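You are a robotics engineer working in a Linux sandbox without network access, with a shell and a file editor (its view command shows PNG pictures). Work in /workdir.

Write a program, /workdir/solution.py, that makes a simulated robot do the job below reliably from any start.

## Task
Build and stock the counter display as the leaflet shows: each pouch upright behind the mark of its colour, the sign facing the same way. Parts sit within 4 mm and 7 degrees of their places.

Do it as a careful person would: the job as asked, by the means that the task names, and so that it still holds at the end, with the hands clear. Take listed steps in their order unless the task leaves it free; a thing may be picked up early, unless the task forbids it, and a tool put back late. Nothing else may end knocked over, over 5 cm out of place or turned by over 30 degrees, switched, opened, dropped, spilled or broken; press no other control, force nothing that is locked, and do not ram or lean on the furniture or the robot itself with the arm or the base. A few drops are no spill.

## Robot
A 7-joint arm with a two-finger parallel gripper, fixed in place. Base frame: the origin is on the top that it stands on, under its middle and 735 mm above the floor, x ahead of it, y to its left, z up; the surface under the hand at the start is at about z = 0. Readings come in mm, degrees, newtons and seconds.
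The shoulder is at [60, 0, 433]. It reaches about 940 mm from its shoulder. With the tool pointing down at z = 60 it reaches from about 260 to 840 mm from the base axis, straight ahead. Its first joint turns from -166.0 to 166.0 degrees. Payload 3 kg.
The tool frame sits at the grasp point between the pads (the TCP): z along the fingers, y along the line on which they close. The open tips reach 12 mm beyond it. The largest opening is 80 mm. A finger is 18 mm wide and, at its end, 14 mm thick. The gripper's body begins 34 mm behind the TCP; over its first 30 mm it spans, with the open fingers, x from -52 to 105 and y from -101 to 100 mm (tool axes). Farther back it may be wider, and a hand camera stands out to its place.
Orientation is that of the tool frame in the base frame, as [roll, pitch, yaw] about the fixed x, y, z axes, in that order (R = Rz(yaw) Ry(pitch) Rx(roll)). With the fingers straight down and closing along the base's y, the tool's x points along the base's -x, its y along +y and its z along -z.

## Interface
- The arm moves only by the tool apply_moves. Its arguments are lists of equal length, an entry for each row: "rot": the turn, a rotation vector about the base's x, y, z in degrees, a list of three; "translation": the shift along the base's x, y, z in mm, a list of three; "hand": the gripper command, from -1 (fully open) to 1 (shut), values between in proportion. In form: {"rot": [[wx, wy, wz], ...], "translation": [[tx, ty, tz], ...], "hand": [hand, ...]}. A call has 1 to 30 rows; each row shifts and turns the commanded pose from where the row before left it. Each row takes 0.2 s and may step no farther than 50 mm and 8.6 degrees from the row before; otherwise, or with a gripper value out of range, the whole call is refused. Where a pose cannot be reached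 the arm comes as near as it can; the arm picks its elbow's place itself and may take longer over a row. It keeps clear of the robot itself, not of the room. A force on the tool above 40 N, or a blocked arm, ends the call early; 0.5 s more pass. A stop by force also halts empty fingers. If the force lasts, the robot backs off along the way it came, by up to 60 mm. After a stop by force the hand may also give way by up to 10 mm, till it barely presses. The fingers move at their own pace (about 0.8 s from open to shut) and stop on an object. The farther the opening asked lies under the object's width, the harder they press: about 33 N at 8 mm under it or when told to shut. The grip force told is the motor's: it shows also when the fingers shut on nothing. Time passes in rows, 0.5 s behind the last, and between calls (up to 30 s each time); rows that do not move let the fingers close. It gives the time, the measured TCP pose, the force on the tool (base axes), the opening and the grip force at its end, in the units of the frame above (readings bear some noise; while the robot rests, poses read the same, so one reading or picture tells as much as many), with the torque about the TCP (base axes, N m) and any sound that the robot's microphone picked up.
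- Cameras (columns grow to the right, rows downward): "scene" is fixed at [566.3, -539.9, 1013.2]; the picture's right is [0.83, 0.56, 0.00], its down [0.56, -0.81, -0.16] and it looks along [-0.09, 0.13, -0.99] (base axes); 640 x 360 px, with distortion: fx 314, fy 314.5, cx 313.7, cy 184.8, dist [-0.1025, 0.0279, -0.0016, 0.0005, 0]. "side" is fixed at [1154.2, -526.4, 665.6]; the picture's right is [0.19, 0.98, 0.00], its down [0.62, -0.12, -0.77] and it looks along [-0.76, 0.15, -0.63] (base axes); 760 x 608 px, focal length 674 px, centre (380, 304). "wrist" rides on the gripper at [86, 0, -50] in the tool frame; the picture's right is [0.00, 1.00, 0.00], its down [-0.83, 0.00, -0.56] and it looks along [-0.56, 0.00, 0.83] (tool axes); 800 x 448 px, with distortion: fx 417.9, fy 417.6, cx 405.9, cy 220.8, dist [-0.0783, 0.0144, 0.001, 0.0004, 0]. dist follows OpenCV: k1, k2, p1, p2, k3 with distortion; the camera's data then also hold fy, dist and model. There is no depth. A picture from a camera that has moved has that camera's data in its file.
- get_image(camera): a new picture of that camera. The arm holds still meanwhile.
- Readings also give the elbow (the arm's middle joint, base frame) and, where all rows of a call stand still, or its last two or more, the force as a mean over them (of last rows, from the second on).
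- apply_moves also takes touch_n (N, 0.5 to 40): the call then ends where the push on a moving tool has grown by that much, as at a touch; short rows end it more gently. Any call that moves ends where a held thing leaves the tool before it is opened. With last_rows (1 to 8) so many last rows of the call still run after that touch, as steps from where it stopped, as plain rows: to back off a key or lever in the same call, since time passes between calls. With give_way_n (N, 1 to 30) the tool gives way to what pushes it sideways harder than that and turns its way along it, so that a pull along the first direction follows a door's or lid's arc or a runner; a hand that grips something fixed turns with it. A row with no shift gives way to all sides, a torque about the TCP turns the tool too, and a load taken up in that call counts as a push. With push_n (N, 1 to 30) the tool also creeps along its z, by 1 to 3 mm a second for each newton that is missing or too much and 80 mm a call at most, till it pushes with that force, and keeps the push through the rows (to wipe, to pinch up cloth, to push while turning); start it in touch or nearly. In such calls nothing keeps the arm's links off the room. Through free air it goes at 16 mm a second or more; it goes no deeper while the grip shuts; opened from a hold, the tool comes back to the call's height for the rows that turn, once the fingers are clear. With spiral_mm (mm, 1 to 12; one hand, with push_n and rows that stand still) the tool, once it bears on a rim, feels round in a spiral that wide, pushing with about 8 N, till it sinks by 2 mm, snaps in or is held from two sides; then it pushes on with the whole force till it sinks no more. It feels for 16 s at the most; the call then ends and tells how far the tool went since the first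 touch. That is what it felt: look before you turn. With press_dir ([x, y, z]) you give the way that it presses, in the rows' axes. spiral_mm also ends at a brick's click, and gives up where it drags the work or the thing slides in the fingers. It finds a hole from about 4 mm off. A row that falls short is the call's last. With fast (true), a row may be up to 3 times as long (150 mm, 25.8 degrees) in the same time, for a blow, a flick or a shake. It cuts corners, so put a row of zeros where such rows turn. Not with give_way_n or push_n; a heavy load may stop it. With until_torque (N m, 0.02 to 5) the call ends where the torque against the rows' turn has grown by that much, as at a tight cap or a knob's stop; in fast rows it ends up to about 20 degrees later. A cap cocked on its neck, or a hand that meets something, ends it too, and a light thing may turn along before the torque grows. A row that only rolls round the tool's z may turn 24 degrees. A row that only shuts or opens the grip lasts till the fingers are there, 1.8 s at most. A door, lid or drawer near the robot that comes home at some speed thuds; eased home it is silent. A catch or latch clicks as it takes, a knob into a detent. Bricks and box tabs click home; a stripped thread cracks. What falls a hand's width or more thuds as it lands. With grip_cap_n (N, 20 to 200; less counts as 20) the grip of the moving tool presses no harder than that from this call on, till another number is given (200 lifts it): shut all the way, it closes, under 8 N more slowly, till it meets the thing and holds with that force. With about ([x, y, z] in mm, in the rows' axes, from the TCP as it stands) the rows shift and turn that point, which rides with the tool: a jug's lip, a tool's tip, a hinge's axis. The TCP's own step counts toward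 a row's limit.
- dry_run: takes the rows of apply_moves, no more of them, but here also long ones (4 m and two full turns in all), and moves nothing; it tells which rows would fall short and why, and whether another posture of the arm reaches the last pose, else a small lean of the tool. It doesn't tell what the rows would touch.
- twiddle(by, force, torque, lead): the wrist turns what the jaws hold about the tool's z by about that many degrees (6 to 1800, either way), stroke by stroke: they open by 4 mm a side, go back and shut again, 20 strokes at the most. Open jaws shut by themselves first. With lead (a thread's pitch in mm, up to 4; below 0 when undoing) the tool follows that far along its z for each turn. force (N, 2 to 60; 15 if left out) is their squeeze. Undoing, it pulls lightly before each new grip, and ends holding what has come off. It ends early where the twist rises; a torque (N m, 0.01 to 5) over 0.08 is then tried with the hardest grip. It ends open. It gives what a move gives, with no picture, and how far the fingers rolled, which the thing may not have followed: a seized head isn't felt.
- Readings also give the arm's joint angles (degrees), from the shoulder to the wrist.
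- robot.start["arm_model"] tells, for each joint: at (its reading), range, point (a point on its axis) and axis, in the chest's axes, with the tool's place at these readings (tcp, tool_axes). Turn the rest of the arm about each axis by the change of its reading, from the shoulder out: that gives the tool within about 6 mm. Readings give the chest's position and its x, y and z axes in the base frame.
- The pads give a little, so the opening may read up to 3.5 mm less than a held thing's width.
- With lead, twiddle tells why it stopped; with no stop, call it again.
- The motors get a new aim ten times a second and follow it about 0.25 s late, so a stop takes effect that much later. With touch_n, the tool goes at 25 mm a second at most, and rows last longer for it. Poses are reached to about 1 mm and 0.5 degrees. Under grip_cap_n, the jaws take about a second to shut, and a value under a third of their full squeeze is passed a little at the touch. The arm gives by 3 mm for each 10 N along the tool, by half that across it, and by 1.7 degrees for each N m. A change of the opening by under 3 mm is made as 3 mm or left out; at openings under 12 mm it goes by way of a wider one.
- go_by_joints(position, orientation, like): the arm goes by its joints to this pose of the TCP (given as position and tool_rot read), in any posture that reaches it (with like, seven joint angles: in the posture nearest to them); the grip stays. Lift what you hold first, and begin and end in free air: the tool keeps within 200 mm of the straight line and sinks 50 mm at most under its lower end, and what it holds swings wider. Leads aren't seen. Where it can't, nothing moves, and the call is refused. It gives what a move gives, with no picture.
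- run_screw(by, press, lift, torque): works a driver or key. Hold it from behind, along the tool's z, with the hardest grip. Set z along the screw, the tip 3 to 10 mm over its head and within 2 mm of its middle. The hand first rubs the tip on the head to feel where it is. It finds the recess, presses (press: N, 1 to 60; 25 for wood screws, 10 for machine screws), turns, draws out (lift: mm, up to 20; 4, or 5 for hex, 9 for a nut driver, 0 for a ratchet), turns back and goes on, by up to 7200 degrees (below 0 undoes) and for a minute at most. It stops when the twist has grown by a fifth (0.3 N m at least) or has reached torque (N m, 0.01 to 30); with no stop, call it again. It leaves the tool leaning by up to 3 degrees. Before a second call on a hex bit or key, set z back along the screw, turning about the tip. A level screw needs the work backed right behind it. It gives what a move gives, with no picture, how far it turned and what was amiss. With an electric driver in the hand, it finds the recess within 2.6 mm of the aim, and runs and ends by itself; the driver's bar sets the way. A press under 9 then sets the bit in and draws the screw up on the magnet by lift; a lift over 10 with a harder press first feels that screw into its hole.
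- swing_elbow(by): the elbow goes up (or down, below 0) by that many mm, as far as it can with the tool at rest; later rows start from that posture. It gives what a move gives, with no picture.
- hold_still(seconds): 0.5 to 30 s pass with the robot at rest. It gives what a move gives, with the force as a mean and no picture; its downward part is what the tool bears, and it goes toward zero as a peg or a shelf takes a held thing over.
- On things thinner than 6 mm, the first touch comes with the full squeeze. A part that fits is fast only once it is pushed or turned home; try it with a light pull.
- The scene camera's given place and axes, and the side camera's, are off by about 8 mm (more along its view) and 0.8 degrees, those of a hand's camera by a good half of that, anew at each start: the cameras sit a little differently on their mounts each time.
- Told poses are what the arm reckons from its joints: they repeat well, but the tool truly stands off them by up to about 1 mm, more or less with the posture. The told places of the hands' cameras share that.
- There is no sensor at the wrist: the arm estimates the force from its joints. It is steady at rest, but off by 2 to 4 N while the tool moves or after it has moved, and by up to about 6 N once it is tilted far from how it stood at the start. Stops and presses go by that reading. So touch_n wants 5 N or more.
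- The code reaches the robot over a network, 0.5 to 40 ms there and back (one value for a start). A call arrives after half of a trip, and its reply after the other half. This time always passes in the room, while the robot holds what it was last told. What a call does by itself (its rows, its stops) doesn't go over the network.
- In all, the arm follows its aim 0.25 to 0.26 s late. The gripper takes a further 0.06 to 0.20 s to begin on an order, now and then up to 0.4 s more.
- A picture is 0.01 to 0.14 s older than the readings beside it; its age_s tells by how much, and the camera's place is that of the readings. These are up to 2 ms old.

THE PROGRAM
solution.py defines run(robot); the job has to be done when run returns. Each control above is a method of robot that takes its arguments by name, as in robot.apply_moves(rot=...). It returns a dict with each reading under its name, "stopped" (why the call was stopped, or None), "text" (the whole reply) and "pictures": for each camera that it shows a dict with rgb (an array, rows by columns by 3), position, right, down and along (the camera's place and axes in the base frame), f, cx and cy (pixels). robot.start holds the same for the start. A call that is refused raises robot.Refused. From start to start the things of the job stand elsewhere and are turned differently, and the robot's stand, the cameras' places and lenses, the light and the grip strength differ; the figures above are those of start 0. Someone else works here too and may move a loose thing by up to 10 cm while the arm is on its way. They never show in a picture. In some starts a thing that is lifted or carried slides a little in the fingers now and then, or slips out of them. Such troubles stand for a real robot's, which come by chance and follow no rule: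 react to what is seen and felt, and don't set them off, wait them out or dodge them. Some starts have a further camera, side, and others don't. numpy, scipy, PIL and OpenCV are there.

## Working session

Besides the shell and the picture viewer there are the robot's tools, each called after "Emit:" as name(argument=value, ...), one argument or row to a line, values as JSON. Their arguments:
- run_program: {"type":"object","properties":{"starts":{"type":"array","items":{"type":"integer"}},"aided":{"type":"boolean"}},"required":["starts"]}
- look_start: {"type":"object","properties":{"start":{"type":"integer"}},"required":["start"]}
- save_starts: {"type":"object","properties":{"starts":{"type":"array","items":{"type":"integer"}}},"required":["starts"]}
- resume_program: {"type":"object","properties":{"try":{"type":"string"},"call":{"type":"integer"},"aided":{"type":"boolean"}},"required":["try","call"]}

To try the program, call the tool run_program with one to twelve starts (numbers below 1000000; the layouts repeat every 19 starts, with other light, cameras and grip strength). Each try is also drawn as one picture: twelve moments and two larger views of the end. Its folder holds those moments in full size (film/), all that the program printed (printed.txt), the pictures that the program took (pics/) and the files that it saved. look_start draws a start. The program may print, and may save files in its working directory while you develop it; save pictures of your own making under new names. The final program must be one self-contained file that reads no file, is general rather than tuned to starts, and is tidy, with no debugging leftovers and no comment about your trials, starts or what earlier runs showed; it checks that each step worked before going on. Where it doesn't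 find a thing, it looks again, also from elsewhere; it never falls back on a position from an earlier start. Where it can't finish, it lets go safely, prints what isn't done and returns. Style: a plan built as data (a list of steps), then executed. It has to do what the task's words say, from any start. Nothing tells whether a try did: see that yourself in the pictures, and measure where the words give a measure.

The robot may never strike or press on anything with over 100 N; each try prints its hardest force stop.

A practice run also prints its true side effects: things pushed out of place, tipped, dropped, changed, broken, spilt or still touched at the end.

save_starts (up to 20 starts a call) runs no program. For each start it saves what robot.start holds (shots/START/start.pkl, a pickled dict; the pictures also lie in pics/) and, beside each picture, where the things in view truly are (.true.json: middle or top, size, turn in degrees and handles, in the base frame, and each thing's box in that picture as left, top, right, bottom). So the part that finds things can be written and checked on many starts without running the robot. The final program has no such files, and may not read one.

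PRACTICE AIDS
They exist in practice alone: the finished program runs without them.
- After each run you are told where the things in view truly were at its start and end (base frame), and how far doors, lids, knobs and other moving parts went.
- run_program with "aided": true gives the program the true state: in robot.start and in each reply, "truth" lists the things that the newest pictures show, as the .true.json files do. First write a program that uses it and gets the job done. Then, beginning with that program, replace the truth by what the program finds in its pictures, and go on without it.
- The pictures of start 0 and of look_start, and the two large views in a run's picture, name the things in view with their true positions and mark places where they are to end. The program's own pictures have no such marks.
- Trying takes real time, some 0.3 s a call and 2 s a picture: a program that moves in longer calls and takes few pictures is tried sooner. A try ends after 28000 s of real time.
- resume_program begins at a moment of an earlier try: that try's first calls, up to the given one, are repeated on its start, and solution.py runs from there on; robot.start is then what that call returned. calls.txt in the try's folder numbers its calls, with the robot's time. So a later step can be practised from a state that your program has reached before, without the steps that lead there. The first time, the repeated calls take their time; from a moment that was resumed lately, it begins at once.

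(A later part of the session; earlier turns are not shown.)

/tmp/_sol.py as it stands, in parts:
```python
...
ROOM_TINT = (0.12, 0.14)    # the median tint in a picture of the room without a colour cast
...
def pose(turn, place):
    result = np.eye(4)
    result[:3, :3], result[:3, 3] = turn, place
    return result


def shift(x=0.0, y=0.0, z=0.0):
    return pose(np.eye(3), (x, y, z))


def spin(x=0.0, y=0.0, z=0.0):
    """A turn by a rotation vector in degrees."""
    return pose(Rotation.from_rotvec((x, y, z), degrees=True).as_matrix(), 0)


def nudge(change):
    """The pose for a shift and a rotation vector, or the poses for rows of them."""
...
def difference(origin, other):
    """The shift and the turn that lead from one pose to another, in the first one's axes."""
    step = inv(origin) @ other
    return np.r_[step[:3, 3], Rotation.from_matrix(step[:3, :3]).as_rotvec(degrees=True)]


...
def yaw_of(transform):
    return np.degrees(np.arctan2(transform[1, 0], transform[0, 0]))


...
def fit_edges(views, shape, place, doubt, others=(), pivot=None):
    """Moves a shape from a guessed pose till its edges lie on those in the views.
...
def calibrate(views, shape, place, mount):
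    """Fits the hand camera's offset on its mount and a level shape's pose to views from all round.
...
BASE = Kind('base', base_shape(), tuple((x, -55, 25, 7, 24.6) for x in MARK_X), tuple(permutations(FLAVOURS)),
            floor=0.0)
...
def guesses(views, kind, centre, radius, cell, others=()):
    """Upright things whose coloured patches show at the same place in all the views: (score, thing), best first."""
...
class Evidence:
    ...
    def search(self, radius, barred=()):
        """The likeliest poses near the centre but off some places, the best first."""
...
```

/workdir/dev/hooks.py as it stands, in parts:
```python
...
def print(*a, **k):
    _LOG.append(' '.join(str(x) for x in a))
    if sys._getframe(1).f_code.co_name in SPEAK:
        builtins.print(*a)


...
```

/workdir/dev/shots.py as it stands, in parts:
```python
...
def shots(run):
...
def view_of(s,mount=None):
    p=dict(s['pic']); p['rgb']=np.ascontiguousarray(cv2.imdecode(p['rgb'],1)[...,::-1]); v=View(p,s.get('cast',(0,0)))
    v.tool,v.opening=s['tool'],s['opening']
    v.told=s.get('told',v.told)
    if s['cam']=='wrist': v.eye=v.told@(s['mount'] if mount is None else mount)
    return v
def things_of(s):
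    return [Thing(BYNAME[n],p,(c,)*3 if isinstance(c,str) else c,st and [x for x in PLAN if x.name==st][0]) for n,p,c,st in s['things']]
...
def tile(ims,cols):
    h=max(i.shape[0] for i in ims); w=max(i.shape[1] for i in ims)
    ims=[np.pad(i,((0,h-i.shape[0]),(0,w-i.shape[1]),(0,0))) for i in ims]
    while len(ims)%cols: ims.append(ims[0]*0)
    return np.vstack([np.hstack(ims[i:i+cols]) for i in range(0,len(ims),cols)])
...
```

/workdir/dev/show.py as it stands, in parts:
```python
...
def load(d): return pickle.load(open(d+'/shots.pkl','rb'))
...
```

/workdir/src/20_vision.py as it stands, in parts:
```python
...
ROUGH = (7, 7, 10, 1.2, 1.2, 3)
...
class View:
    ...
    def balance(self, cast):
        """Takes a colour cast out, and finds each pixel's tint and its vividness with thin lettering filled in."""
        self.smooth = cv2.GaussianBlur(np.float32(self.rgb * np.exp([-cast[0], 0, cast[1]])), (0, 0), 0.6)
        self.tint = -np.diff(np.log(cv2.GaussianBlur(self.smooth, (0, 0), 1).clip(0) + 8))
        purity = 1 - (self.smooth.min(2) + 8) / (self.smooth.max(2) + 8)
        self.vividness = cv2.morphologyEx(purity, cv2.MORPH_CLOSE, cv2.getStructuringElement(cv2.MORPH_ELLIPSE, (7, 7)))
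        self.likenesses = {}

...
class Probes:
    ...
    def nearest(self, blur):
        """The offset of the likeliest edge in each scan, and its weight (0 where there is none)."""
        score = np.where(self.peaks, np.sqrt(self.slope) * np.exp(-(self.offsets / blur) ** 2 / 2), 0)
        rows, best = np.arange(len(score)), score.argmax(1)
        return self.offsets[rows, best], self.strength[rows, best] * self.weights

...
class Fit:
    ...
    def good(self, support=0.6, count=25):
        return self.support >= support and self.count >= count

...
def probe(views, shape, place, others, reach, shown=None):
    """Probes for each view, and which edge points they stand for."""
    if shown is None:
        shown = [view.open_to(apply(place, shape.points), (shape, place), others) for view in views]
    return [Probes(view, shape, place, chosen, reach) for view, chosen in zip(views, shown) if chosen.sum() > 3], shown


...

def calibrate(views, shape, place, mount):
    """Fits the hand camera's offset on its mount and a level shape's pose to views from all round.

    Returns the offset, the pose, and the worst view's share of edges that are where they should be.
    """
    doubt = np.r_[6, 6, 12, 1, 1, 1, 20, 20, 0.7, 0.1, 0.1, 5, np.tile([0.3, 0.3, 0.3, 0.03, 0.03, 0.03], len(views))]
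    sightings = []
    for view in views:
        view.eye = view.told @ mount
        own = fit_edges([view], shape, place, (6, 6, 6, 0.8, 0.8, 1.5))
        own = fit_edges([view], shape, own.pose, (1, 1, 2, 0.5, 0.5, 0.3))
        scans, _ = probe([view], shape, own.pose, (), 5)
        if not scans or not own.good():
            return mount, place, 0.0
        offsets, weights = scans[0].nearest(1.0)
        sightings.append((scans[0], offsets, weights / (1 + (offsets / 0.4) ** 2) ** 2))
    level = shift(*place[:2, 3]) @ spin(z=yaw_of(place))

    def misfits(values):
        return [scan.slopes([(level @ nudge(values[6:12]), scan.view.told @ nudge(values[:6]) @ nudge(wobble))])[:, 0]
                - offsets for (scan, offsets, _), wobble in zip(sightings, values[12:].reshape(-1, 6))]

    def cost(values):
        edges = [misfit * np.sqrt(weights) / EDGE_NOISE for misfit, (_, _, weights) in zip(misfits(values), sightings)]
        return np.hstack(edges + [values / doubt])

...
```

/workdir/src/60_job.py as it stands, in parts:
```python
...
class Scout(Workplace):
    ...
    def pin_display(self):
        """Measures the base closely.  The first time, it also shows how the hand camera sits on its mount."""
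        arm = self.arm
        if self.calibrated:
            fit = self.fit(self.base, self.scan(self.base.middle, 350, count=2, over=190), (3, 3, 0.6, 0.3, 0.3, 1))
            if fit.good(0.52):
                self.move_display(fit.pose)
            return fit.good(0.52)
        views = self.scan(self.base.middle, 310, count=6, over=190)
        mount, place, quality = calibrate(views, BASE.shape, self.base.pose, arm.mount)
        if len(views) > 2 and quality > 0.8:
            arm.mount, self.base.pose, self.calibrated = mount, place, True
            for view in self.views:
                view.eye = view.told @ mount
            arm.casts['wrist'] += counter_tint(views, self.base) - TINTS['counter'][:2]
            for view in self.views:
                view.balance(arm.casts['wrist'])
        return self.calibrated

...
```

View /tmp/v.png

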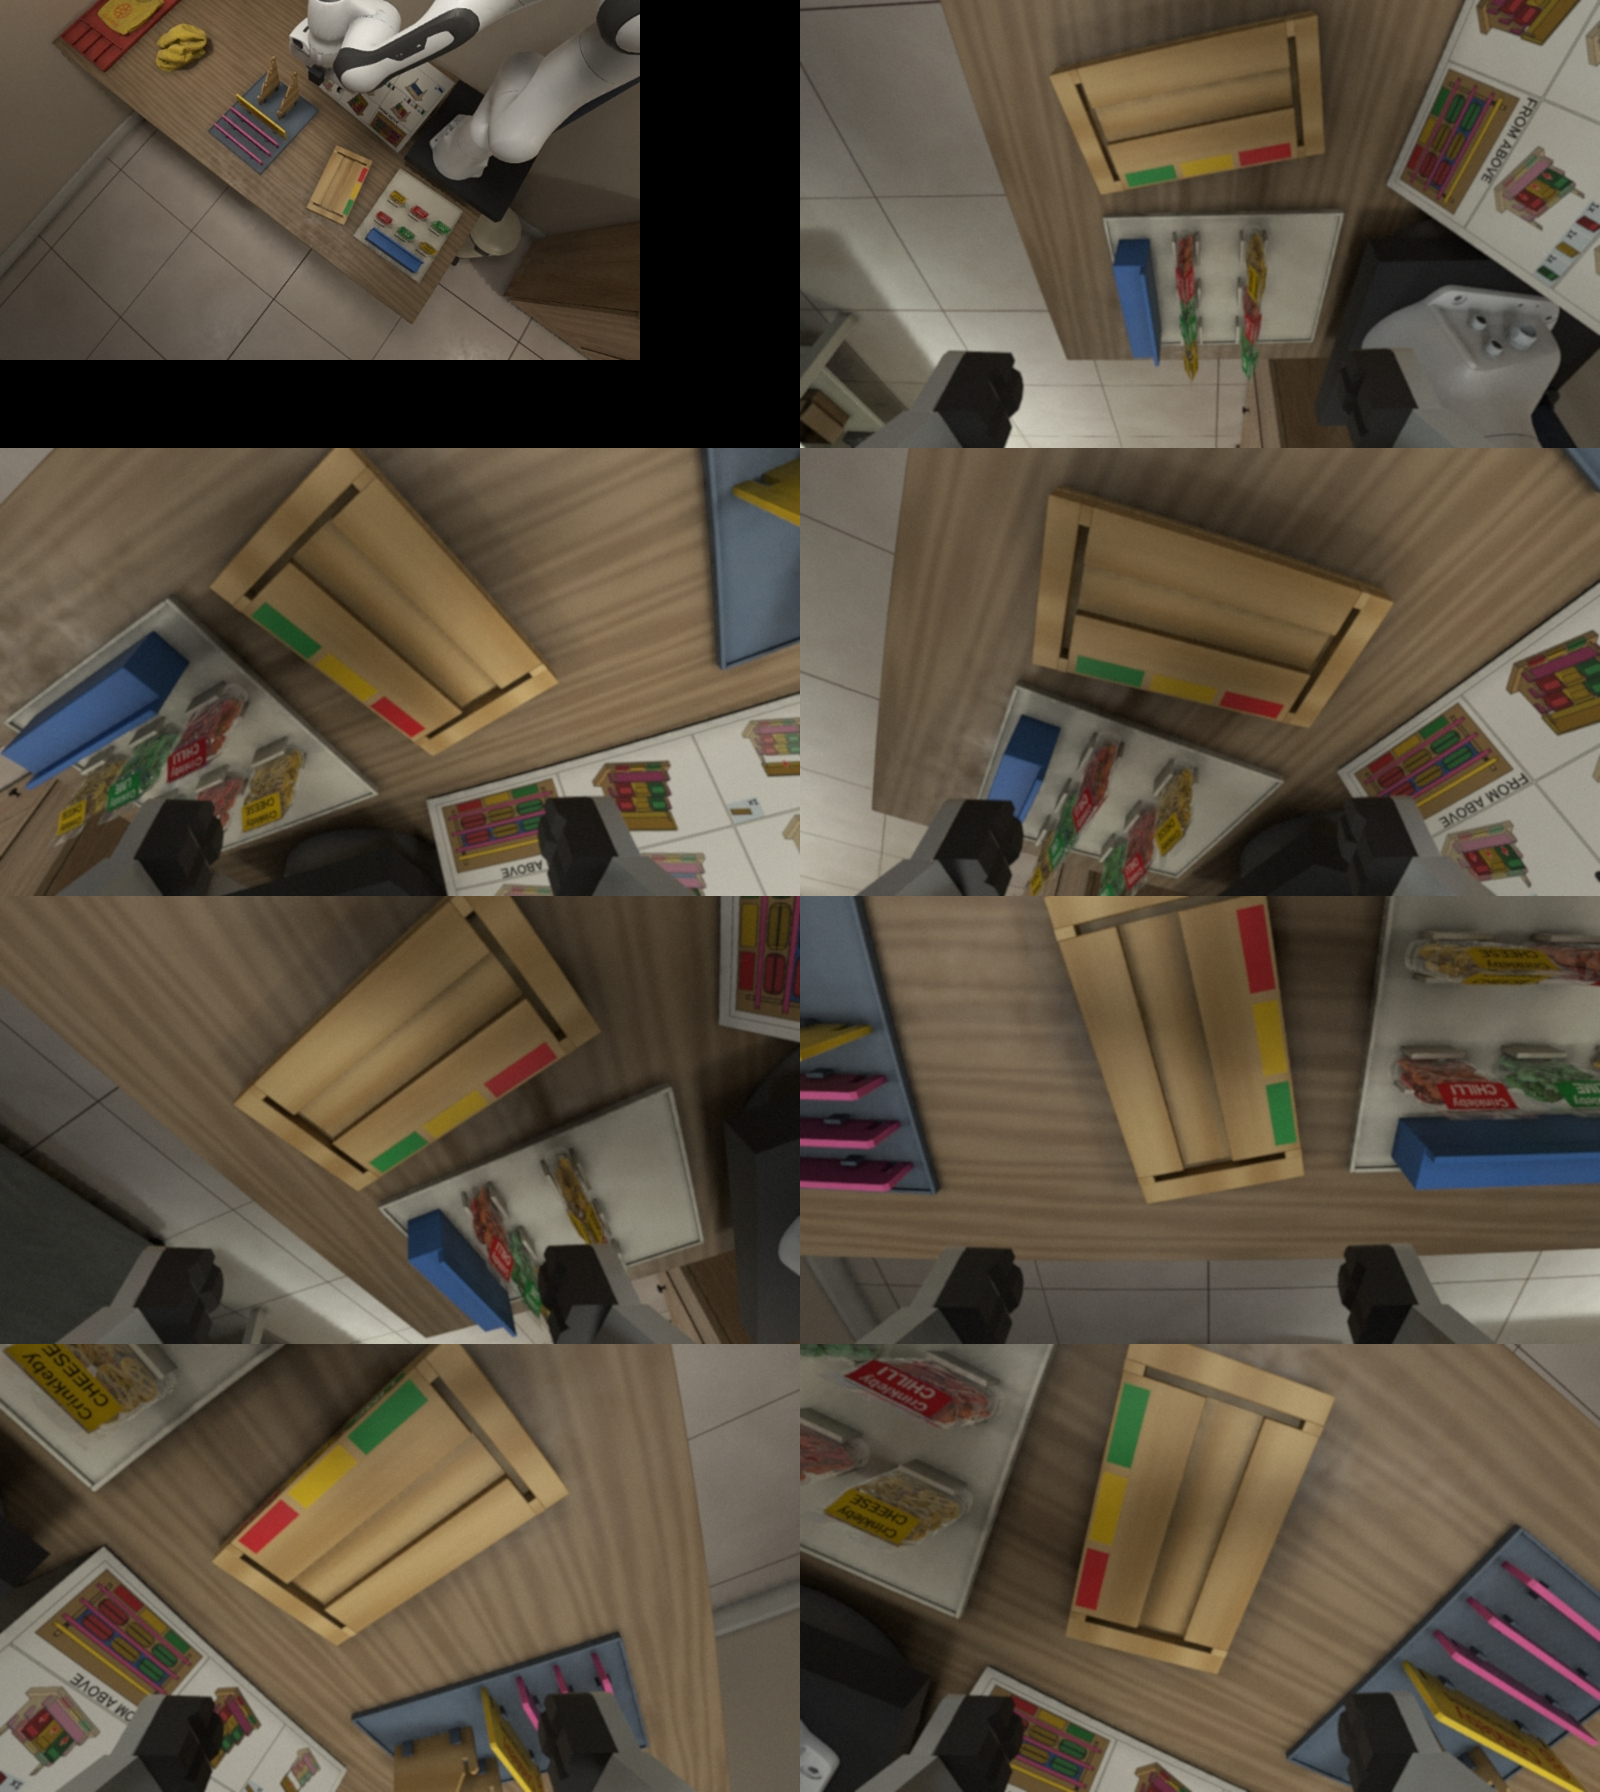

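```bash
cd /workdir; cat > /tmp/c.py <<'E'
import sys; sys.path.insert(0,'/workdir/dev')
from shots import *
S=pickle.load(open('/workdir/runs/044_start163/shots.pkl','rb'))
true=shift(325.1,-247.1)@spin(z=-168.4)
V=[view_of(s) for s in S[2:8]]
start=things_of(S[2])[0].pose
print(difference(np.eye(4),start))
for v in V:
    out=[]
    for p,d in ((start,(6,6,6,.8,.8,1.5)),(start,(12,12,8,1,1,1.5)),(true,(6,6,6,.8,.8,1.5))):
        f=fit_edges([v],BASE.shape,p,d); f=fit_edges([v],BASE.shape,f.pose,(1,1,2,.5,.5,.3)); out.append('%s %.2f'%(difference(true,f.pose)[:3],f.support))
    print(*out,sep=' | ')
m,p,q=calibrate(V,BASE.shape,true,np.eye(4)); print(difference(np.eye(4),m),difference(np.eye(4),p),q)
E
python3 /tmp/c.py; grep -h "mount" runs/0[2-4]*/log.txt | grep -v "quality 0.00" | awk '{$1=$1};1' | cut -c1-75 | sort -u | tail -60
```

```text
[ 336.59 -247.41   -2.29    0.98   -0.14 -168.08]
[-6.78 -7.81 -2.4 ] 0.96 | [-6.77 -7.82 -2.43] 0.96 | [-6.76 -7.83 -2.45] 0.96
[-9.62 -3.28 -2.63] 0.94 | [-9.62 -3.29 -2.63] 0.94 | [-9.62 -3.29 -2.63] 0.94
[-7.56  6.68 -2.04] 0.94 | [-7.56  6.66 -2.07] 0.94 | [-7.56  6.67 -2.05] 0.94
[ 2.48  9.51 -2.31] 0.98 | [ 2.49  9.51 -2.3 ] 0.97 | [ 2.49  9.51 -2.31] 0.97
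[-15.87  -5.72  -4.2 ] 0.67 | [ 7.69 -6.69 -2.03] 0.98 | [ 7.68 -6.7  -2.03] 0.98
[  3.34 -10.06  -2.38] 0.95 | [  3.35 -10.05  -2.39] 0.95 | [  3.34 -10.05  -2.37] 0.95
[ 7.58  0.9  -1.74 -0.07  0.39  0.52] [ 325.   -246.93   -0.24    0.      0.08 -168.26] 0.9996660843813121
mount [ 0.88 1.12 -3.13 0.34 -0.53 0.62] quality 1.00 views 6 base [ 349. -
mount [ 0.93 1.15 -3.18 0.34 -0.53 0.66] quality 1.00 views 6 base [ 348.85
mount [ 0.96 3.96 -3.48 -0.06 -0.19 0.07] quality 1.00 views 6 base [ 417.0
mount [ 1. 1.16 -0.68 0.22 0.07 -0.19] quality 1.00 views 6 base [ 325.33 -
mount [ 1.05 -0.61 -4.35 -0.11 -0.52 0.67] quality 1.00 views 6 base [ 481.
mount [ 1.06 1.14 -3.19 0.34 -0.57 0.69] quality 1.00 views 6 base [ 349.01
mount [ 1.08 -1.31 -4.93 -0.03 0.01 -0.22] quality 1.00 views 6 base [ 435.
mount [ 1.09 -1.23 -3.61 0.05 0.14 0.25] quality 1.00 views 6 base [400.33 
mount [ 1.1 1.23 -3.24 0.33 -0.6 0.75] quality 1.00 views 6 base [ 348.91 -
mount [ 1.16 1.04 -0.53 0.22 0.02 -0.12] quality 1.00 views 6 base [ 325.37
mount [ 1.16 1.05 -0.45 0.21 0.02 -0.1 ] quality 1.00 views 6 base [ 325.25
mount [ 1.17 -0.77 -4.2 -0.12 -0.52 0.67] quality 1.00 views 6 base [ 481.9
mount [ 1.28 -0.25 2.24 0.35 -0.06 0.45] quality 1.00 views 6 base [ 411.96
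mount [ 1.5 -2.06 -6.32 -0.55 0.23 0.32] quality 1.00 views 6 base [ 454.46
mount [ 1.64 -3.05 -9.32 0.02 -0.35 0.12] quality 1.00 views 6 base [ 431.6
mount [ 1.67 -1.14 -4.88 -0.02 -0.11 -0.08] quality 1.00 views 6 base [ 435
mount [ 1.67 0.63 -3.06 -0.38 -0.38 0.58] quality 1.00 views 6 base [ 441.0
mount [ 2.28 -1.21 -4.86 -0.02 -0.25 0.11] quality 1.00 views 6 base [ 435.
mount [ 2.33 1. -3.36 0.15 -0.32 0.2 ] quality 1.00 views 6 base [ 435. -29
mount [ 2.61 6.18 -0.9 -0.09 -0.11 0.08] quality 1.00 views 6 base [ 324.46
mount [ 2.66 1.56 1.03 0.06 -0.19 0.29] quality 1.00 views 6 base [542.52 2
mount [ 2.77 -0.97 -9.69 0.02 -0.12 0.22] quality 1.00 views 6 base [ 294.4
mount [ 4.4 2.9 11.25 0.02 -0.03 0.21] quality 1.00 views 6 base [ 445.65 -
mount [ 4.48 0.13 -1.78 -0.12 -0.15 0.71] quality 1.00 views 6 base [ 540.1
mount [ 4.83 0.16 -1.81 -0.12 -0.2 0.81] quality 1.00 views 6 base [ 540.19
mount [ 5.04 0.06 -1.84 -0.12 -0.26 0.9 ] quality 1.00 views 6 base [ 540.1
mount [ 5.15 -4.63 -3.39 0.36 -0.39 0.35] quality 1.00 views 6 base [ 431.5
mount [ 5.49 1.76 -3.83 -0.17 0.1 0.53] quality 1.00 views 6 base [ 381.03 
mount [ 6.01 -1.51 13.8 0.19 -0.31 -0.17] quality 1.00 views 6 base [ 439.5
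mount [-0. -1.3 11.41 0.17 -0.19 0.09] quality 1.00 views 6 base [ 445.3 -3
mount [-0.01 0.32 3.39 0.05 -0.02 0.19] quality 1.00 views 6 base [ 443.54 
mount [-0.18 -1.3 11.52 0.19 -0.13 -0.01] quality 1.00 views 6 base [ 445.3
mount [-0.29 0.58 -0.03 0.23 0.03 0.26] quality 1.00 views 6 base [ 493.73 
mount [-0.31 -2.74 -0.21 -0.05 -0.27 0.67] quality 1.00 views 6 base [ 455.
mount [-0.33 0.39 1.03 0.3 -0.55 -0.38] quality 1.00 views 6 base [ 542.11 
mount [-0.4 0.56 -0.21 -0.17 0.2 0.13] quality 1.00 views 6 base [ 380.58 -
mount [-0.41 3.24 5.17 0.72 0.38 0.13] quality 1.00 views 6 base [ 361.93 -
mount [-0.44 4.31 -6.1 -0.15 -0.09 0.48] quality 1.00 views 6 base [ 350.65
mount [-0.73 -1.42 17.19 -0.02 -0.26 0.25] quality 1.00 views 6 base [ 294.
mount [-0.87 -0.52 5.73 0.11 0.43 -0.44] quality 1.00 views 6 base [ 539.09
mount [-0.94 2. -1.22 -0.37 -0.18 0.27] quality 1.00 views 6 base [ 541.13 
mount [-1.18 2.06 -1.14 -0.37 -0.14 0.22] quality 1.00 views 6 base [ 541.1
mount [-1.19 -3.11 -5.13 0.02 -0.29 0.37] quality 1.00 views 6 base [ 360.2
mount [-1.19 2.6 -4.26 -0.42 -0.35 0.3 ] quality 1.00 views 6 base [ 326.31
mount [-1.24 -3.26 -5.13 -0. -0.26 0.35] quality 1.00 views 6 base [ 360.23
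mount [-1.37 5.86 3.67 0.12 0. -0.41] quality 1.00 views 6 base [ 493.41 -3
mount [-1.59 1.56 3.7 0.63 -0.05 0.59] quality 1.00 views 6 base [ 411.5 -4
mount [-1.77 -2.82 12.83 0.23 -0.61 0.04] quality 1.00 views 6 base [ 362.0
mount [-1.9 2.7 6.95 0.58 -0.24 0.29] quality 1.00 views 6 base [ 348.62 -3
mount [-2.17 -3.5 -0.08 -0.4 0.15 0.18] quality 1.00 views 6 base [ 438.81 
mount [-2.45 -4.04 6.1 -0.08 0.21 0.2 ] quality 1.00 views 6 base [ 432.22 
mount [-2.99 -0.9 -4.71 -0.27 -0.52 0.82] quality 1.00 views 6 base [ 426.9
mount [-3. -0.76 -4.74 -0.28 -0.53 0.79] quality 1.00 views 6 base [ 426.95
mount [-3.86 0.52 7.2 0.2 -0.22 0.41] quality 1.00 views 6 base [ 430.32 -3
mount [-3.87 0.48 7.16 0.21 -0.23 0.43] quality 1.00 views 6 base [ 430.29 
mount [-4.06 0.38 7.09 0.2 -0.18 0.36] quality 1.00 views 6 base [ 430.17 -
mount [-4.95 1.7 -9.36 -0.02 0.04 0.32] quality 1.00 views 6 base [ 431.15 
mount [-7.73 0.61 -3.75 -0.42 0.39 0.54] quality 1.00 views 6 base [399.56 
mount [-8.14 0.69 -3.69 -0.41 0.47 0.43] quality 1.00 views 6 base [399.63 
mount [-8.19 0.63 -3.69 -0.42 0.48 0.41] quality 1.00 views 6 base [399.66 
```

```bash
cd /workdir; python3 - <<'E'
import sys; sys.path.insert(0,'/workdir/dev'); from ed import *
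sub('20_vision.py','''def calibrate(views, shape, place, mount):
    """Fits the hand camera's offset on its mount and a level shape's pose to views from all round.

    Returns the offset, the pose, and the worst view's share of edges that are where they should be.
    """
    doubt = np.r_[6, 6, 12, 1, 1, 1, 20, 20, 0.7, 0.1, 0.1, 5, np.tile([0.3, 0.3, 0.3, 0.03, 0.03, 0.03], len(views))]
    sightings = []
    for view in views:
        view.eye = view.told @ mount
        own = fit_edges([view], shape, place, (6, 6, 6, 0.8, 0.8, 1.5))
        own = fit_edges([view], shape, own.pose, (1, 1, 2, 0.5, 0.5, 0.3))
        scans, _ = probe([view], shape, own.pose, (), 5)
        if not scans or not own.good():
            return mount, place, 0.0
        offsets, weights = scans[0].nearest(1.0)
        sightings.append((scans[0], offsets, weights / (1 + (offsets / 0.4) ** 2) ** 2))
    level = shift(*place[:2, 3]) @ spin(z=yaw_of(place))
''','''def fit_widely(view, shape, place):
    """The best fit from starts all round a guessed pose."""
    best = Fit(place)
    for x, y in sorted(product(range(-40, 41, 20), repeat=2), key=np.linalg.norm):
        fit = fit_edges([view], shape, shift(x, y) @ place, ROUGH)
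        best = max(best, fit_edges([view], shape, fit.pose, (1, 1, 2, 0.5, 0.5, 0.3)), key=lambda fit: fit.support)
        if best.good(0.85):
            break
    return best


def calibrate(views, shape, place):
    """Fits the hand camera's offset on its mount and a level shape's pose to views from all round.

    Returns the offset, the pose, and the worst view's share of edges that are where they should be.
    """
    fits, sightings = [fit_widely(view, shape, place) for view in views], []
    for view, fit in zip(views, fits):
        if fit.good(max(0.6, np.median([other.support for other in fits]) - 0.2)):
            scan, = probe([view], shape, fit.pose, (), 5)[0]
            offsets, weights = scan.nearest(1.0)
            sightings.append((scan, offsets, weights / (1 + (offsets / 0.4) ** 2) ** 2))
    if len(sightings) < 3:
        return np.eye(4), place, 0.0
    doubt = np.r_[6, 6, 12, 1, 1, 1, 20, 20, 0.7, 0.1, 0.1, 5, ([0.3] * 3 + [0.03] * 3) * len(sightings)]
    level = shift(*place[:2, 3]) @ spin(z=yaw_of(place))
''')
sub('60_job.py',"""calibrate(views, BASE.shape, self.base.pose, arm.mount)
        if len(views) > 2 and quality > 0.8:""","""calibrate(views, BASE.shape, self.base.pose)
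        if quality > 0.8:""")
E
cat > dev/mounts.py <<'E'
"""capture range of the calibration under large artificial mount errors"""
import sys,re; sys.path.insert(0,'/workdir/dev')
from shots import *
rng=np.random.default_rng(int(sys.argv[1])); k=float(sys.argv[2])
done={}
for d in sorted(glob.glob('/workdir/runs/0[3-4]*_start*/shots.pkl')):
    m=re.search(r'(\d+)_start(\d+)',d); done[int(m[2])]=d
for st,d in sorted(done.items())[int(sys.argv[1])%2::2]:
    S=pickle.load(open(d,'rb'))[:30]
    n=next(i for i,s in enumerate(S) if 'pin_display' in s['stack'])
    ref=next((s for s in S if np.abs(s['mount']-np.eye(4)).max()>0),None)
    if ref is None: continue
    base=things_of(ref)[0]
    err=rng.normal(size=6)*np.array([3,3,7,.3,.3,.4])*k
    V=[view_of(s) for s in S[n-1:n+6]]
    cast=np.median(V[0].tint,(0,1))-ROOM_TINT
    for v in V: v.told=v.eye=v.told@ref['mount']@inv(nudge(err)); v.balance(cast)
    t=time.process_time()
    fits=[fit_edges(V[:1],BASE.shape,g.pose,ROUGH) for _,g in guesses(V[:1],BASE,base.middle,240,4)[:4]]
    f=max(fits,key=lambda f:f.support)
    m,p,q=calibrate(V[1:],BASE.shape,f.pose)
    print(st,err,'spot %.2f'%f.support,difference(base.pose,f.pose)[:3].round(),'q %.2f'%q,'mount err',difference(nudge(err),m),'base',difference(base.pose,p)[:3],'%.0fs'%(time.process_time()-t),flush=True)
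E
export OMP_NUM_THREADS=1 OPENBLAS_NUM_THREADS=1; python3 dev/mounts.py 0 3 > /tmp/a.txt & python3 dev/mounts.py 1 3 > /tmp/b.txt; wait; cat /tmp/a.txt /tmp/b.txt
```

```text
Traceback (most recent call last):
  File "/workdir/dev/mounts.py", line 10, in <module>
    n=next(i for i,s in enumerate(S) if 'pin_display' in s['stack'])
StopIteration
Traceback (most recent call last):
  File "/workdir/dev/mounts.py", line 10, in <module>
    n=next(i for i,s in enumerate(S) if 'pin_display' in s['stack'])
StopIteration
```

```bash
cd /workdir; python3 dev/shots.py 044/130 1 1 0 | head -10; sed -i "s/n=next(i for i,s in enumerate(S) if 'pin_display' in s\['stack'\])/n=next(i for i,s in enumerate(S) if 'pin_display' in s['stack'] or (i>1 and s['cam']=='wrist' and S[i-1]['cam']=='wrist'))/" dev/mounts.py
export OMP_NUM_THREADS=1 OPENBLAS_NUM_THREADS=1; python3 dev/mounts.py 0 3 > /tmp/a.txt & python3 dev/mounts.py 1 3 > /tmp/b.txt; wait; cat /tmp/a.txt /tmp/b.txt
```

```text
0 1 scene ['find_display', 'overview_hints', '<lambda>'] None
1 4 wrist ['scan', 'look_at', '<lambda>'] None
2 8 wrist ['scan', 'look_at', '<lambda>'] None
3 13 wrist ['scan', 'look_at', '<lambda>'] None
4 18 wrist ['scan', 'look_at', '<lambda>'] None
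5 21 wrist ['scan', 'look_at', '<lambda>'] None
6 26 wrist ['scan', 'look_at', '<lambda>'] None
7 29 wrist ['scan', 'look_at', '<lambda>'] None
8 30 scene ['find_parts', 'overview_hints', '<lambda>'] None
9 34 wrist ['scan', 'look_at', '<lambda>'] None
0 [ 1.13 -1.19 13.45  0.09 -0.48  0.43] spot 0.99 [ 0.  4. 13.] q 1.00 mount err [ 0.17  0.03 -0.05 -0.   -0.04  0.05] base [-0.    0.    0.05] 5s
2 [ 11.74   8.52 -14.78  -1.14  -0.56   0.05] spot 0.98 [-10.   8. -19.] q 1.00 mount err [-0.36 -0.02  0.03  0.    0.08 -0.11] base [-0.02 -0.   -0.04] 5s
4 [-20.93  -1.97 -26.16  -0.66  -0.49  -0.38] spot 0.98 [ 24. -12. -23.] q 1.00 mount err [ 0.3  -0.14 -0.03 -0.02 -0.07  0.11] base [-0.04  0.02 -0.  ] 18s
6 [ 3.7   9.38 -2.7   1.23 -0.6   0.42] spot 0.99 [ 0. -2. -5.] q 1.00 mount err [ 0.07 -0.03  0.04  0.   -0.02  0.02] base [ 0.    0.   -0.05] 4s
8 [  8.13   0.85 -15.61  -0.83  -0.41   0.26] spot 0.99 [ -0.  -5. -17.] q 1.00 mount err [-0.65 -0.03  0.02 -0.    0.14 -0.18] base [-0.01 -0.02 -0.03] 5s
10 [-9.09 -1.88 -3.34  0.49  0.19  0.43] spot 0.98 [ 8. -5. -2.] q 1.00 mount err [ 0.18  0.02 -0.02  0.   -0.04  0.06] base [0.   0.   0.02] 5s
13 [-5.88 -1.17 16.46  1.34 -1.13  1.82] spot 0.99 [-5. 14. 20.] q 1.00 mount err [-1.04  0.02 -0.07 -0.    0.23 -0.31] base [-0.01 -0.03  0.07] 5s
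16 [12.11  7.03  5.55 -0.28  1.31  2.35] spot 0.93 [-28.  -6.   1.] q 1.00 mount err [-0.39 -0.03 -0.01 -0.    0.08 -0.13] base [-0.02  0.01 -0.  ] 13s
37 [16.21 11.84  7.5  -1.09 -0.    0.79] spot 0.96 [-24.  16.  -1.] q 1.00 mount err [-1.15 -0.04  0.04 -0.    0.26 -0.39] base [ 0.02  0.02 -0.07] 16s
101 [-11.6    3.56   9.03   0.63  -1.07  -0.79] spot 0.99 [20.  8.  9.] q 1.00 mount err [ 0.3   0.01 -0.04 -0.   -0.07  0.1 ] base [-0.01  0.    0.05] 9s
103 [ -3.93 -10.53  36.53  -0.45   0.3   -0.31] spot 0.98 [-8.  2. 36.] q 1.00 mount err [ 0.91  0.14 -0.14  0.   -0.2   0.26] base [0.01 0.01 0.18] 7s
105 [14.25 11.88 13.3  -1.98  0.05  0.82] spot 0.99 [-24.  26.   4.] q 1.00 mount err [-0.27 -0.01  0.01  0.    0.06 -0.08] base [ 0.    0.   -0.02] 22s
107 [ 9.04 -5.56 38.26 -1.19 -0.6   1.12] spot 0.99 [-11.  18.  35.] q 1.00 mount err [-0.61  0.09 -0.09  0.    0.13 -0.18] base [-0.01 -0.01  0.11] 10s
112 [ 0.44 18.02  3.96 -0.57 -0.34 -1.31] spot 0.93 [ 7. 22. -5.] q 1.00 mount err [ 0.18 -0.05  0.07 -0.   -0.04  0.07] base [ 0.    0.   -0.08] 9s
115 [-11.5    5.67  12.2    1.17  -0.68   2.03] spot 0.96 [12.  5. 10.] q 1.00 mount err [-0.43 -0.01  0.01  0.    0.1  -0.13] base [ 0.02  0.01 -0.03] 6s
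117 [-2.59 14.17 -9.09 -0.66  0.22  1.24] spot 1.00 [ 11.  -6. -16.] q 1.00 mount err [-0.33 -0.06  0.09  0.    0.08 -0.11] base [ 0.   -0.01 -0.12] 6s
119 [  1.45  -5.27 -28.17  -1.26   0.45   1.19] spot 0.98 [  9.   0. -28.] q 1.00 mount err [-0.25  0.01  0.01  0.    0.06 -0.09] base [ 0.01  0.   -0.01] 5s
121 [-1.48 -9.67 18.33 -1.15 -0.64  0.75] spot 0.95 [-2. -9. 17.] q 1.00 mount err [-0.37  0.09 -0.11 -0.    0.08 -0.09] base [-0.    0.01  0.13] 4s
123 [-20.25   3.48 -12.21   0.1   -0.07   0.24] spot 0.99 [  9.  18. -13.] q 1.00 mount err [ 0.89 -0.04  0.05 -0.   -0.2   0.26] base [-0.01 -0.01 -0.06] 7s
125 [ 6.25 -6.83 29.84  0.65  0.76  1.4 ] spot 0.98 [-11.  12.  29.] q 1.00 mount err [-0.29  0.09 -0.12  0.    0.07 -0.11] base [0.02 0.   0.14] 5s
127 [ 7.09  7.6   1.59 -1.28 -0.12 -0.92] spot 0.96 [-11. -13.  -5.] q 1.00 mount err [ 0.27 -0.04  0.07  0.   -0.06  0.08] base [ 0.01 -0.01 -0.09] 9s
129 [-12.8    2.33 -11.94  -0.93  -0.94   0.32] spot 0.99 [-17. -11. -15.] q 1.00 mount err [ 0.05  0.03  0.01  0.01 -0.01  0.  ] base [-0.01 -0.01 -0.05] 7s
131 [ 3.23 11.9  -0.29  0.94  1.26  1.38] spot 0.97 [-15.   6.  -4.] q 1.00 mount err [-0.08 -0.09  0.1  -0.    0.02 -0.03] base [ 0.   -0.   -0.12] 7s
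1 [ 3.11  7.39  6.94 -1.17  0.81  0.54] spot 0.99 [-14.  16.   1.] q 1.00 mount err [ 0.14 -0.02  0.01 -0.   -0.03  0.05] base [ 0.    0.01 -0.02] 8s
3 [-4.83  5.23  7.66  0.26  0.03  0.66] spot 0.99 [ 2. -6.  5.] q 1.00 mount err [ 0.22 -0.01  0.01 -0.   -0.05  0.07] base [-0.   -0.   -0.02] 4s
5 [ -6.63  -1.47 -10.12   0.54   0.04  -0.35] spot 0.95 [-9.  8. -6.] q 1.00 mount err [ 0.32  0.03  0.01  0.01 -0.07  0.11] base [-0.    0.   -0.01] 5s
7 [-7.04 -2.31  0.17 -0.25  1.16  1.21] spot 0.46 [-114.   -4.    5.] q 0.00 mount err [ 7.09  2.17 -0.02  0.25 -1.16 -1.21] base [-113.54   -4.13    4.73] 29s
9 [-24.4  -17.    -3.67  -0.38   0.19   0.26] spot 0.97 [21. 17.  3.] q 1.00 mount err [ 0.91  0.03 -0.07 -0.01 -0.21  0.27] base [-0.02 -0.02  0.08] 14s
11 [ 19.06 -10.01  -7.93   1.84   0.58   0.8 ] spot 0.96 [-29. -20.   6.] q 1.00 mount err [-0.67  0.04 -0.06  0.    0.15 -0.21] base [-0.01  0.    0.06] 13s
15 [ -4.63 -14.83   3.52   0.1   -1.1   -0.82] spot 0.99 [ -9. -16.   8.] q 1.00 mount err [ 0.11  0.1  -0.1   0.   -0.03  0.04] base [0.   0.01 0.13] 10s
32 [-0.65 -8.5  -2.06  0.09  0.03 -0.61] spot 0.94 [8. 4. 3.] q 1.00 mount err [ 0.81  0.1  -0.07  0.01 -0.18  0.24] base [ 0.   -0.02  0.09] 5s
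45 [ 5.34  8.02  6.74 -0.74  0.66 -0.6 ] spot 0.96 [ 16. -12.  -0.] q 1.00 mount err [ 0.43 -0.    0.02  0.   -0.09  0.13] base [-0.01 -0.   -0.04] 9s
102 [ 7.91 -9.65 19.2  -0.02 -1.12 -0.38] spot 0.95 [-0.  0. 21.] q 1.00 mount err [-0.3   0.06 -0.05  0.    0.07 -0.09] base [0.   0.01 0.07] 4s
104 [  0.49   2.46 -20.63  -1.     0.18  -0.56] spot 0.98 [  0.  -1. -22.] q 1.00 mount err [ 0.64 -0.02  0.07  0.   -0.15  0.19] base [ 0.   -0.03 -0.08] 5s
106 [  2.12   6.84 -34.62   0.23   1.1   -0.36] spot 0.95 [-13. -15. -31.] q 1.00 mount err [ 0.42 -0.07  0.07 -0.   -0.09  0.13] base [-0.01  0.   -0.09] 7s
108 [-7.3   6.77  5.32  0.81 -0.31 -1.78] spot 0.97 [-6.  9.  5.] q 1.00 mount err [ 0.76 -0.03  0.03  0.   -0.17  0.23] base [-0.01 -0.01 -0.06] 5s
113 [-0.99 -4.01 16.28  0.17 -1.47 -1.43] spot 0.99 [13.  5. 17.] q 1.00 mount err [ 0.26 -0.25  0.27 -0.01 -0.07  0.08] base [ 0.03 -0.02 -0.27] 5s
116 [  7.95   6.12 -13.45  -0.     0.4    0.56] spot 0.98 [-12.  -3. -15.] q 1.00 mount err [-0.12 -0.03  0.04 -0.    0.03 -0.04] base [-0.   -0.   -0.04] 7s
118 [ 7.89  2.31 -1.99 -0.23  0.95 -2.7 ] spot 0.97 [-9.  5. -4.] q 1.00 mount err [ 1.11  0.01  0.02  0.   -0.24  0.32] base [ 0.01 -0.02 -0.02] 7s
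120 [ -1.25   0.3  -29.93   0.3   -0.59   1.03] spot 0.94 [  8. -13. -27.] q 1.00 mount err [-0.09 -0.07  0.04 -0.01  0.02 -0.02] base [-0.   -0.01 -0.06] 7s
122 [-1.13  6.02 25.6   0.34 -0.79 -1.82] spot 0.96 [-12.   8.  23.] q 1.00 mount err [ 0.66  0.02 -0.08 -0.01 -0.15  0.22] base [0.01 0.03 0.04] 11s
124 [ 15.78  -1.   -14.46   0.13  -0.17   1.02] spot 0.99 [-14. -12. -13.] q 1.00 mount err [-0.29 -0.02  0.03  0.    0.06 -0.1 ] base [-0.    0.   -0.03] 8s
126 [  0.31   0.12 -15.01   0.42  -0.93   0.8 ] spot 0.98 [  8.  -8. -13.] q 1.00 mount err [-0.46 -0.03  0.03 -0.    0.1  -0.13] base [ 0.    0.01 -0.04] 5s
128 [ 13.72 -13.72 -51.79   0.56   2.29  -1.2 ] spot 0.55 [-23. -31.  -8.] q 0.00 mount err [-3.63  3.23  3.1   0.03 -0.62  0.92] base [-7.66 -2.24 -0.74] 29s
130 [-11.26   5.3  -17.66  -0.46  -0.31   0.64] spot 0.96 [ 12.   1. -19.] q 1.00 mount err [ 0.05 -0.08  0.06 -0.   -0.01  0.01] base [ 0.    0.   -0.09] 5s
144 [-3.65  2.5  -3.71 -0.76 -0.29 -1.14] spot 0.96 [ 9.  4. -7.] q 1.00 mount err [ 0.41 -0.    0.01  0.   -0.09  0.13] base [ 0.    0.01 -0.01] 6s
```

Emit:
save_starts(
  starts=[300,301,302,303,304,305,306,307,308,309,310,311,312,313,314,315,316,317,318,319],
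)

```text
shots/300: start.pkl, pics/000_scene.true.json, pics/000_wrist.true.json, pics/000_side.true.json
shots/301: start.pkl, pics/000_scene.true.json, pics/000_wrist.true.json, pics/000_side.true.json
shots/302: start.pkl, pics/000_scene.true.json, pics/000_wrist.true.json, pics/000_side.true.json
shots/303: start.pkl, pics/000_scene.true.json, pics/000_wrist.true.json, pics/000_side.true.json
shots/304: start.pkl, pics/000_scene.true.json, pics/000_wrist.true.json, pics/000_side.true.json
shots/305: start.pkl, pics/000_scene.true.json, pics/000_wrist.true.json, pics/000_side.true.json
shots/306: start.pkl, pics/000_scene.true.json, pics/000_wrist.true.json, pics/000_side.true.json
shots/307: start.pkl, pics/000_scene.true.json, pics/000_wrist.true.json, pics/000_side.true.json
shots/308: start.pkl, pics/000_scene.true.json, pics/000_wrist.true.json, pics/000_side.true.json
shots/309: start.pkl, pics/000_scene.true.json, pics/000_wrist.true.json, pics/000_side.true.json
shots/310: start.pkl, pics/000_scene.true.json, pics/000_wrist.true.json, pics/000_side.true.json
shots/311: start.pkl, pics/000_scene.true.json, pics/000_wrist.true.json, pics/000_side.true.json
shots/312: start.pkl, pics/000_scene.true.json, pics/000_wrist.true.json, pics/000_side.true.json
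shots/313: start.pkl, pics/000_scene.true.json, pics/000_wrist.true.json, pics/000_side.true.json
shots/314: start.pkl, pics/000_scene.true.json, pics/000_wrist.true.json, pics/000_side.true.json
shots/315: start.pkl, pics/000_scene.true.json, pics/000_wrist.true.json, pics/000_side.true.json
shots/316: start.pkl, pics/000_scene.true.json, pics/000_wrist.true.json, pics/000_side.true.json
shots/317: start.pkl, pics/000_scene.true.json, pics/000_wrist.true.json, pics/000_side.true.json
shots/318: start.pkl, pics/000_scene.true.json, pics/000_wrist.true.json, pics/000_side.true.json
shots/319: start.pkl, pics/000_scene.true.json, pics/000_wrist.true.json, pics/000_side.true.json
```

Emit:
save_starts(
  starts=[320,321,322,323,324,325,326,327,328,329,330,331,332,333,334,335,336,337,338,339],
)

```text
shots/320: start.pkl, pics/000_scene.true.json, pics/000_wrist.true.json, pics/000_side.true.json
shots/321: start.pkl, pics/000_scene.true.json, pics/000_wrist.true.json, pics/000_side.true.json
shots/322: start.pkl, pics/000_scene.true.json, pics/000_wrist.true.json, pics/000_side.true.json
shots/323: start.pkl, pics/000_scene.true.json, pics/000_wrist.true.json, pics/000_side.true.json
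shots/324: start.pkl, pics/000_scene.true.json, pics/000_wrist.true.json, pics/000_side.true.json
shots/325: start.pkl, pics/000_scene.true.json, pics/000_wrist.true.json, pics/000_side.true.json
shots/326: start.pkl, pics/000_scene.true.json, pics/000_wrist.true.json, pics/000_side.true.json
shots/327: start.pkl, pics/000_scene.true.json, pics/000_wrist.true.json, pics/000_side.true.json
shots/328: start.pkl, pics/000_scene.true.json, pics/000_wrist.true.json, pics/000_side.true.json
shots/329: start.pkl, pics/000_scene.true.json, pics/000_wrist.true.json, pics/000_side.true.json
shots/330: start.pkl, pics/000_scene.true.json, pics/000_wrist.true.json, pics/000_side.true.json
shots/331: start.pkl, pics/000_scene.true.json, pics/000_wrist.true.json, pics/000_side.true.json
shots/332: start.pkl, pics/000_scene.true.json, pics/000_wrist.true.json, pics/000_side.true.json
shots/333: start.pkl, pics/000_scene.true.json, pics/000_wrist.true.json, pics/000_side.true.json
shots/334: start.pkl, pics/000_scene.true.json, pics/000_wrist.true.json, pics/000_side.true.json
shots/335: start.pkl, pics/000_scene.true.json, pics/000_wrist.true.json, pics/000_side.true.json
shots/336: start.pkl, pics/000_scene.true.json, pics/000_wrist.true.json, pics/000_side.true.json
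shots/337: start.pkl, pics/000_scene.true.json, pics/000_wrist.true.json, pics/000_side.true.json
shots/338: start.pkl, pics/000_scene.true.json, pics/000_wrist.true.json, pics/000_side.true.json
shots/339: start.pkl, pics/000_scene.true.json, pics/000_wrist.true.json, pics/000_side.true.json
```

Emit:
save_starts(
  starts=[340,341,342,343,344,345,346,347,348,349,350,351,352,353,354,355,356,357,358,359],
)

```text
shots/340: start.pkl, pics/000_scene.true.json, pics/000_wrist.true.json, pics/000_side.true.json
shots/341: start.pkl, pics/000_scene.true.json, pics/000_wrist.true.json, pics/000_side.true.json
shots/342: start.pkl, pics/000_scene.true.json, pics/000_wrist.true.json, pics/000_side.true.json
shots/343: start.pkl, pics/000_scene.true.json, pics/000_wrist.true.json, pics/000_side.true.json
shots/344: start.pkl, pics/000_scene.true.json, pics/000_wrist.true.json, pics/000_side.true.json
shots/345: start.pkl, pics/000_scene.true.json, pics/000_wrist.true.json, pics/000_side.true.json
shots/346: start.pkl, pics/000_scene.true.json, pics/000_wrist.true.json, pics/000_side.true.json
shots/347: start.pkl, pics/000_scene.true.json, pics/000_wrist.true.json, pics/000_side.true.json
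shots/348: start.pkl, pics/000_scene.true.json, pics/000_wrist.true.json, pics/000_side.true.json
shots/349: start.pkl, pics/000_scene.true.json, pics/000_wrist.true.json, pics/000_side.true.json
shots/350: start.pkl, pics/000_scene.true.json, pics/000_wrist.true.json, pics/000_side.true.json
shots/351: start.pkl, pics/000_scene.true.json, pics/000_wrist.true.json, pics/000_side.true.json
shots/352: start.pkl, pics/000_scene.true.json, pics/000_wrist.true.json, pics/000_side.true.json
shots/353: start.pkl, pics/000_scene.true.json, pics/000_wrist.true.json, pics/000_side.true.json
shots/354: start.pkl, pics/000_scene.true.json, pics/000_wrist.true.json, pics/000_side.true.json
shots/355: start.pkl, pics/000_scene.true.json, pics/000_wrist.true.json, pics/000_side.true.json
shots/356: start.pkl, pics/000_scene.true.json, pics/000_wrist.true.json, pics/000_side.true.json
shots/357: start.pkl, pics/000_scene.true.json, pics/000_wrist.true.json, pics/000_side.true.json
shots/358: start.pkl, pics/000_scene.true.json, pics/000_wrist.true.json, pics/000_side.true.json
shots/359: start.pkl, pics/000_scene.true.json, pics/000_wrist.true.json, pics/000_side.true.json
```

Emit:
save_starts(
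  starts=[360,361,362,363,364,365,366,367,368,369,370,371,372,373,374,375,376,377,378,379],
)

```text
shots/360: start.pkl, pics/000_scene.true.json, pics/000_wrist.true.json, pics/000_side.true.json
shots/361: start.pkl, pics/000_scene.true.json, pics/000_wrist.true.json, pics/000_side.true.json
shots/362: start.pkl, pics/000_scene.true.json, pics/000_wrist.true.json, pics/000_side.true.json
shots/363: start.pkl, pics/000_scene.true.json, pics/000_wrist.true.json, pics/000_side.true.json
shots/364: start.pkl, pics/000_scene.true.json, pics/000_wrist.true.json, pics/000_side.true.json
shots/365: start.pkl, pics/000_scene.true.json, pics/000_wrist.true.json, pics/000_side.true.json
shots/366: start.pkl, pics/000_scene.true.json, pics/000_wrist.true.json, pics/000_side.true.json
shots/367: start.pkl, pics/000_scene.true.json, pics/000_wrist.true.json, pics/000_side.true.json
shots/368: start.pkl, pics/000_scene.true.json, pics/000_wrist.true.json, pics/000_side.true.json
shots/369: start.pkl, pics/000_scene.true.json, pics/000_wrist.true.json, pics/000_side.true.json
shots/370: start.pkl, pics/000_scene.true.json, pics/000_wrist.true.json, pics/000_side.true.json
shots/371: start.pkl, pics/000_scene.true.json, pics/000_wrist.true.json, pics/000_side.true.json
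shots/372: start.pkl, pics/000_scene.true.json, pics/000_wrist.true.json, pics/000_side.true.json
shots/373: start.pkl, pics/000_scene.true.json, pics/000_wrist.true.json, pics/000_side.true.json
shots/374: start.pkl, pics/000_scene.true.json, pics/000_wrist.true.json, pics/000_side.true.json
shots/375: start.pkl, pics/000_scene.true.json, pics/000_wrist.true.json, pics/000_side.true.json
shots/376: start.pkl, pics/000_scene.true.json, pics/000_wrist.true.json, pics/000_side.true.json
shots/377: start.pkl, pics/000_scene.true.json, pics/000_wrist.true.json, pics/000_side.true.json
shots/378: start.pkl, pics/000_scene.true.json, pics/000_wrist.true.json, pics/000_side.true.json
shots/379: start.pkl, pics/000_scene.true.json, pics/000_wrist.true.json, pics/000_side.true.json
```

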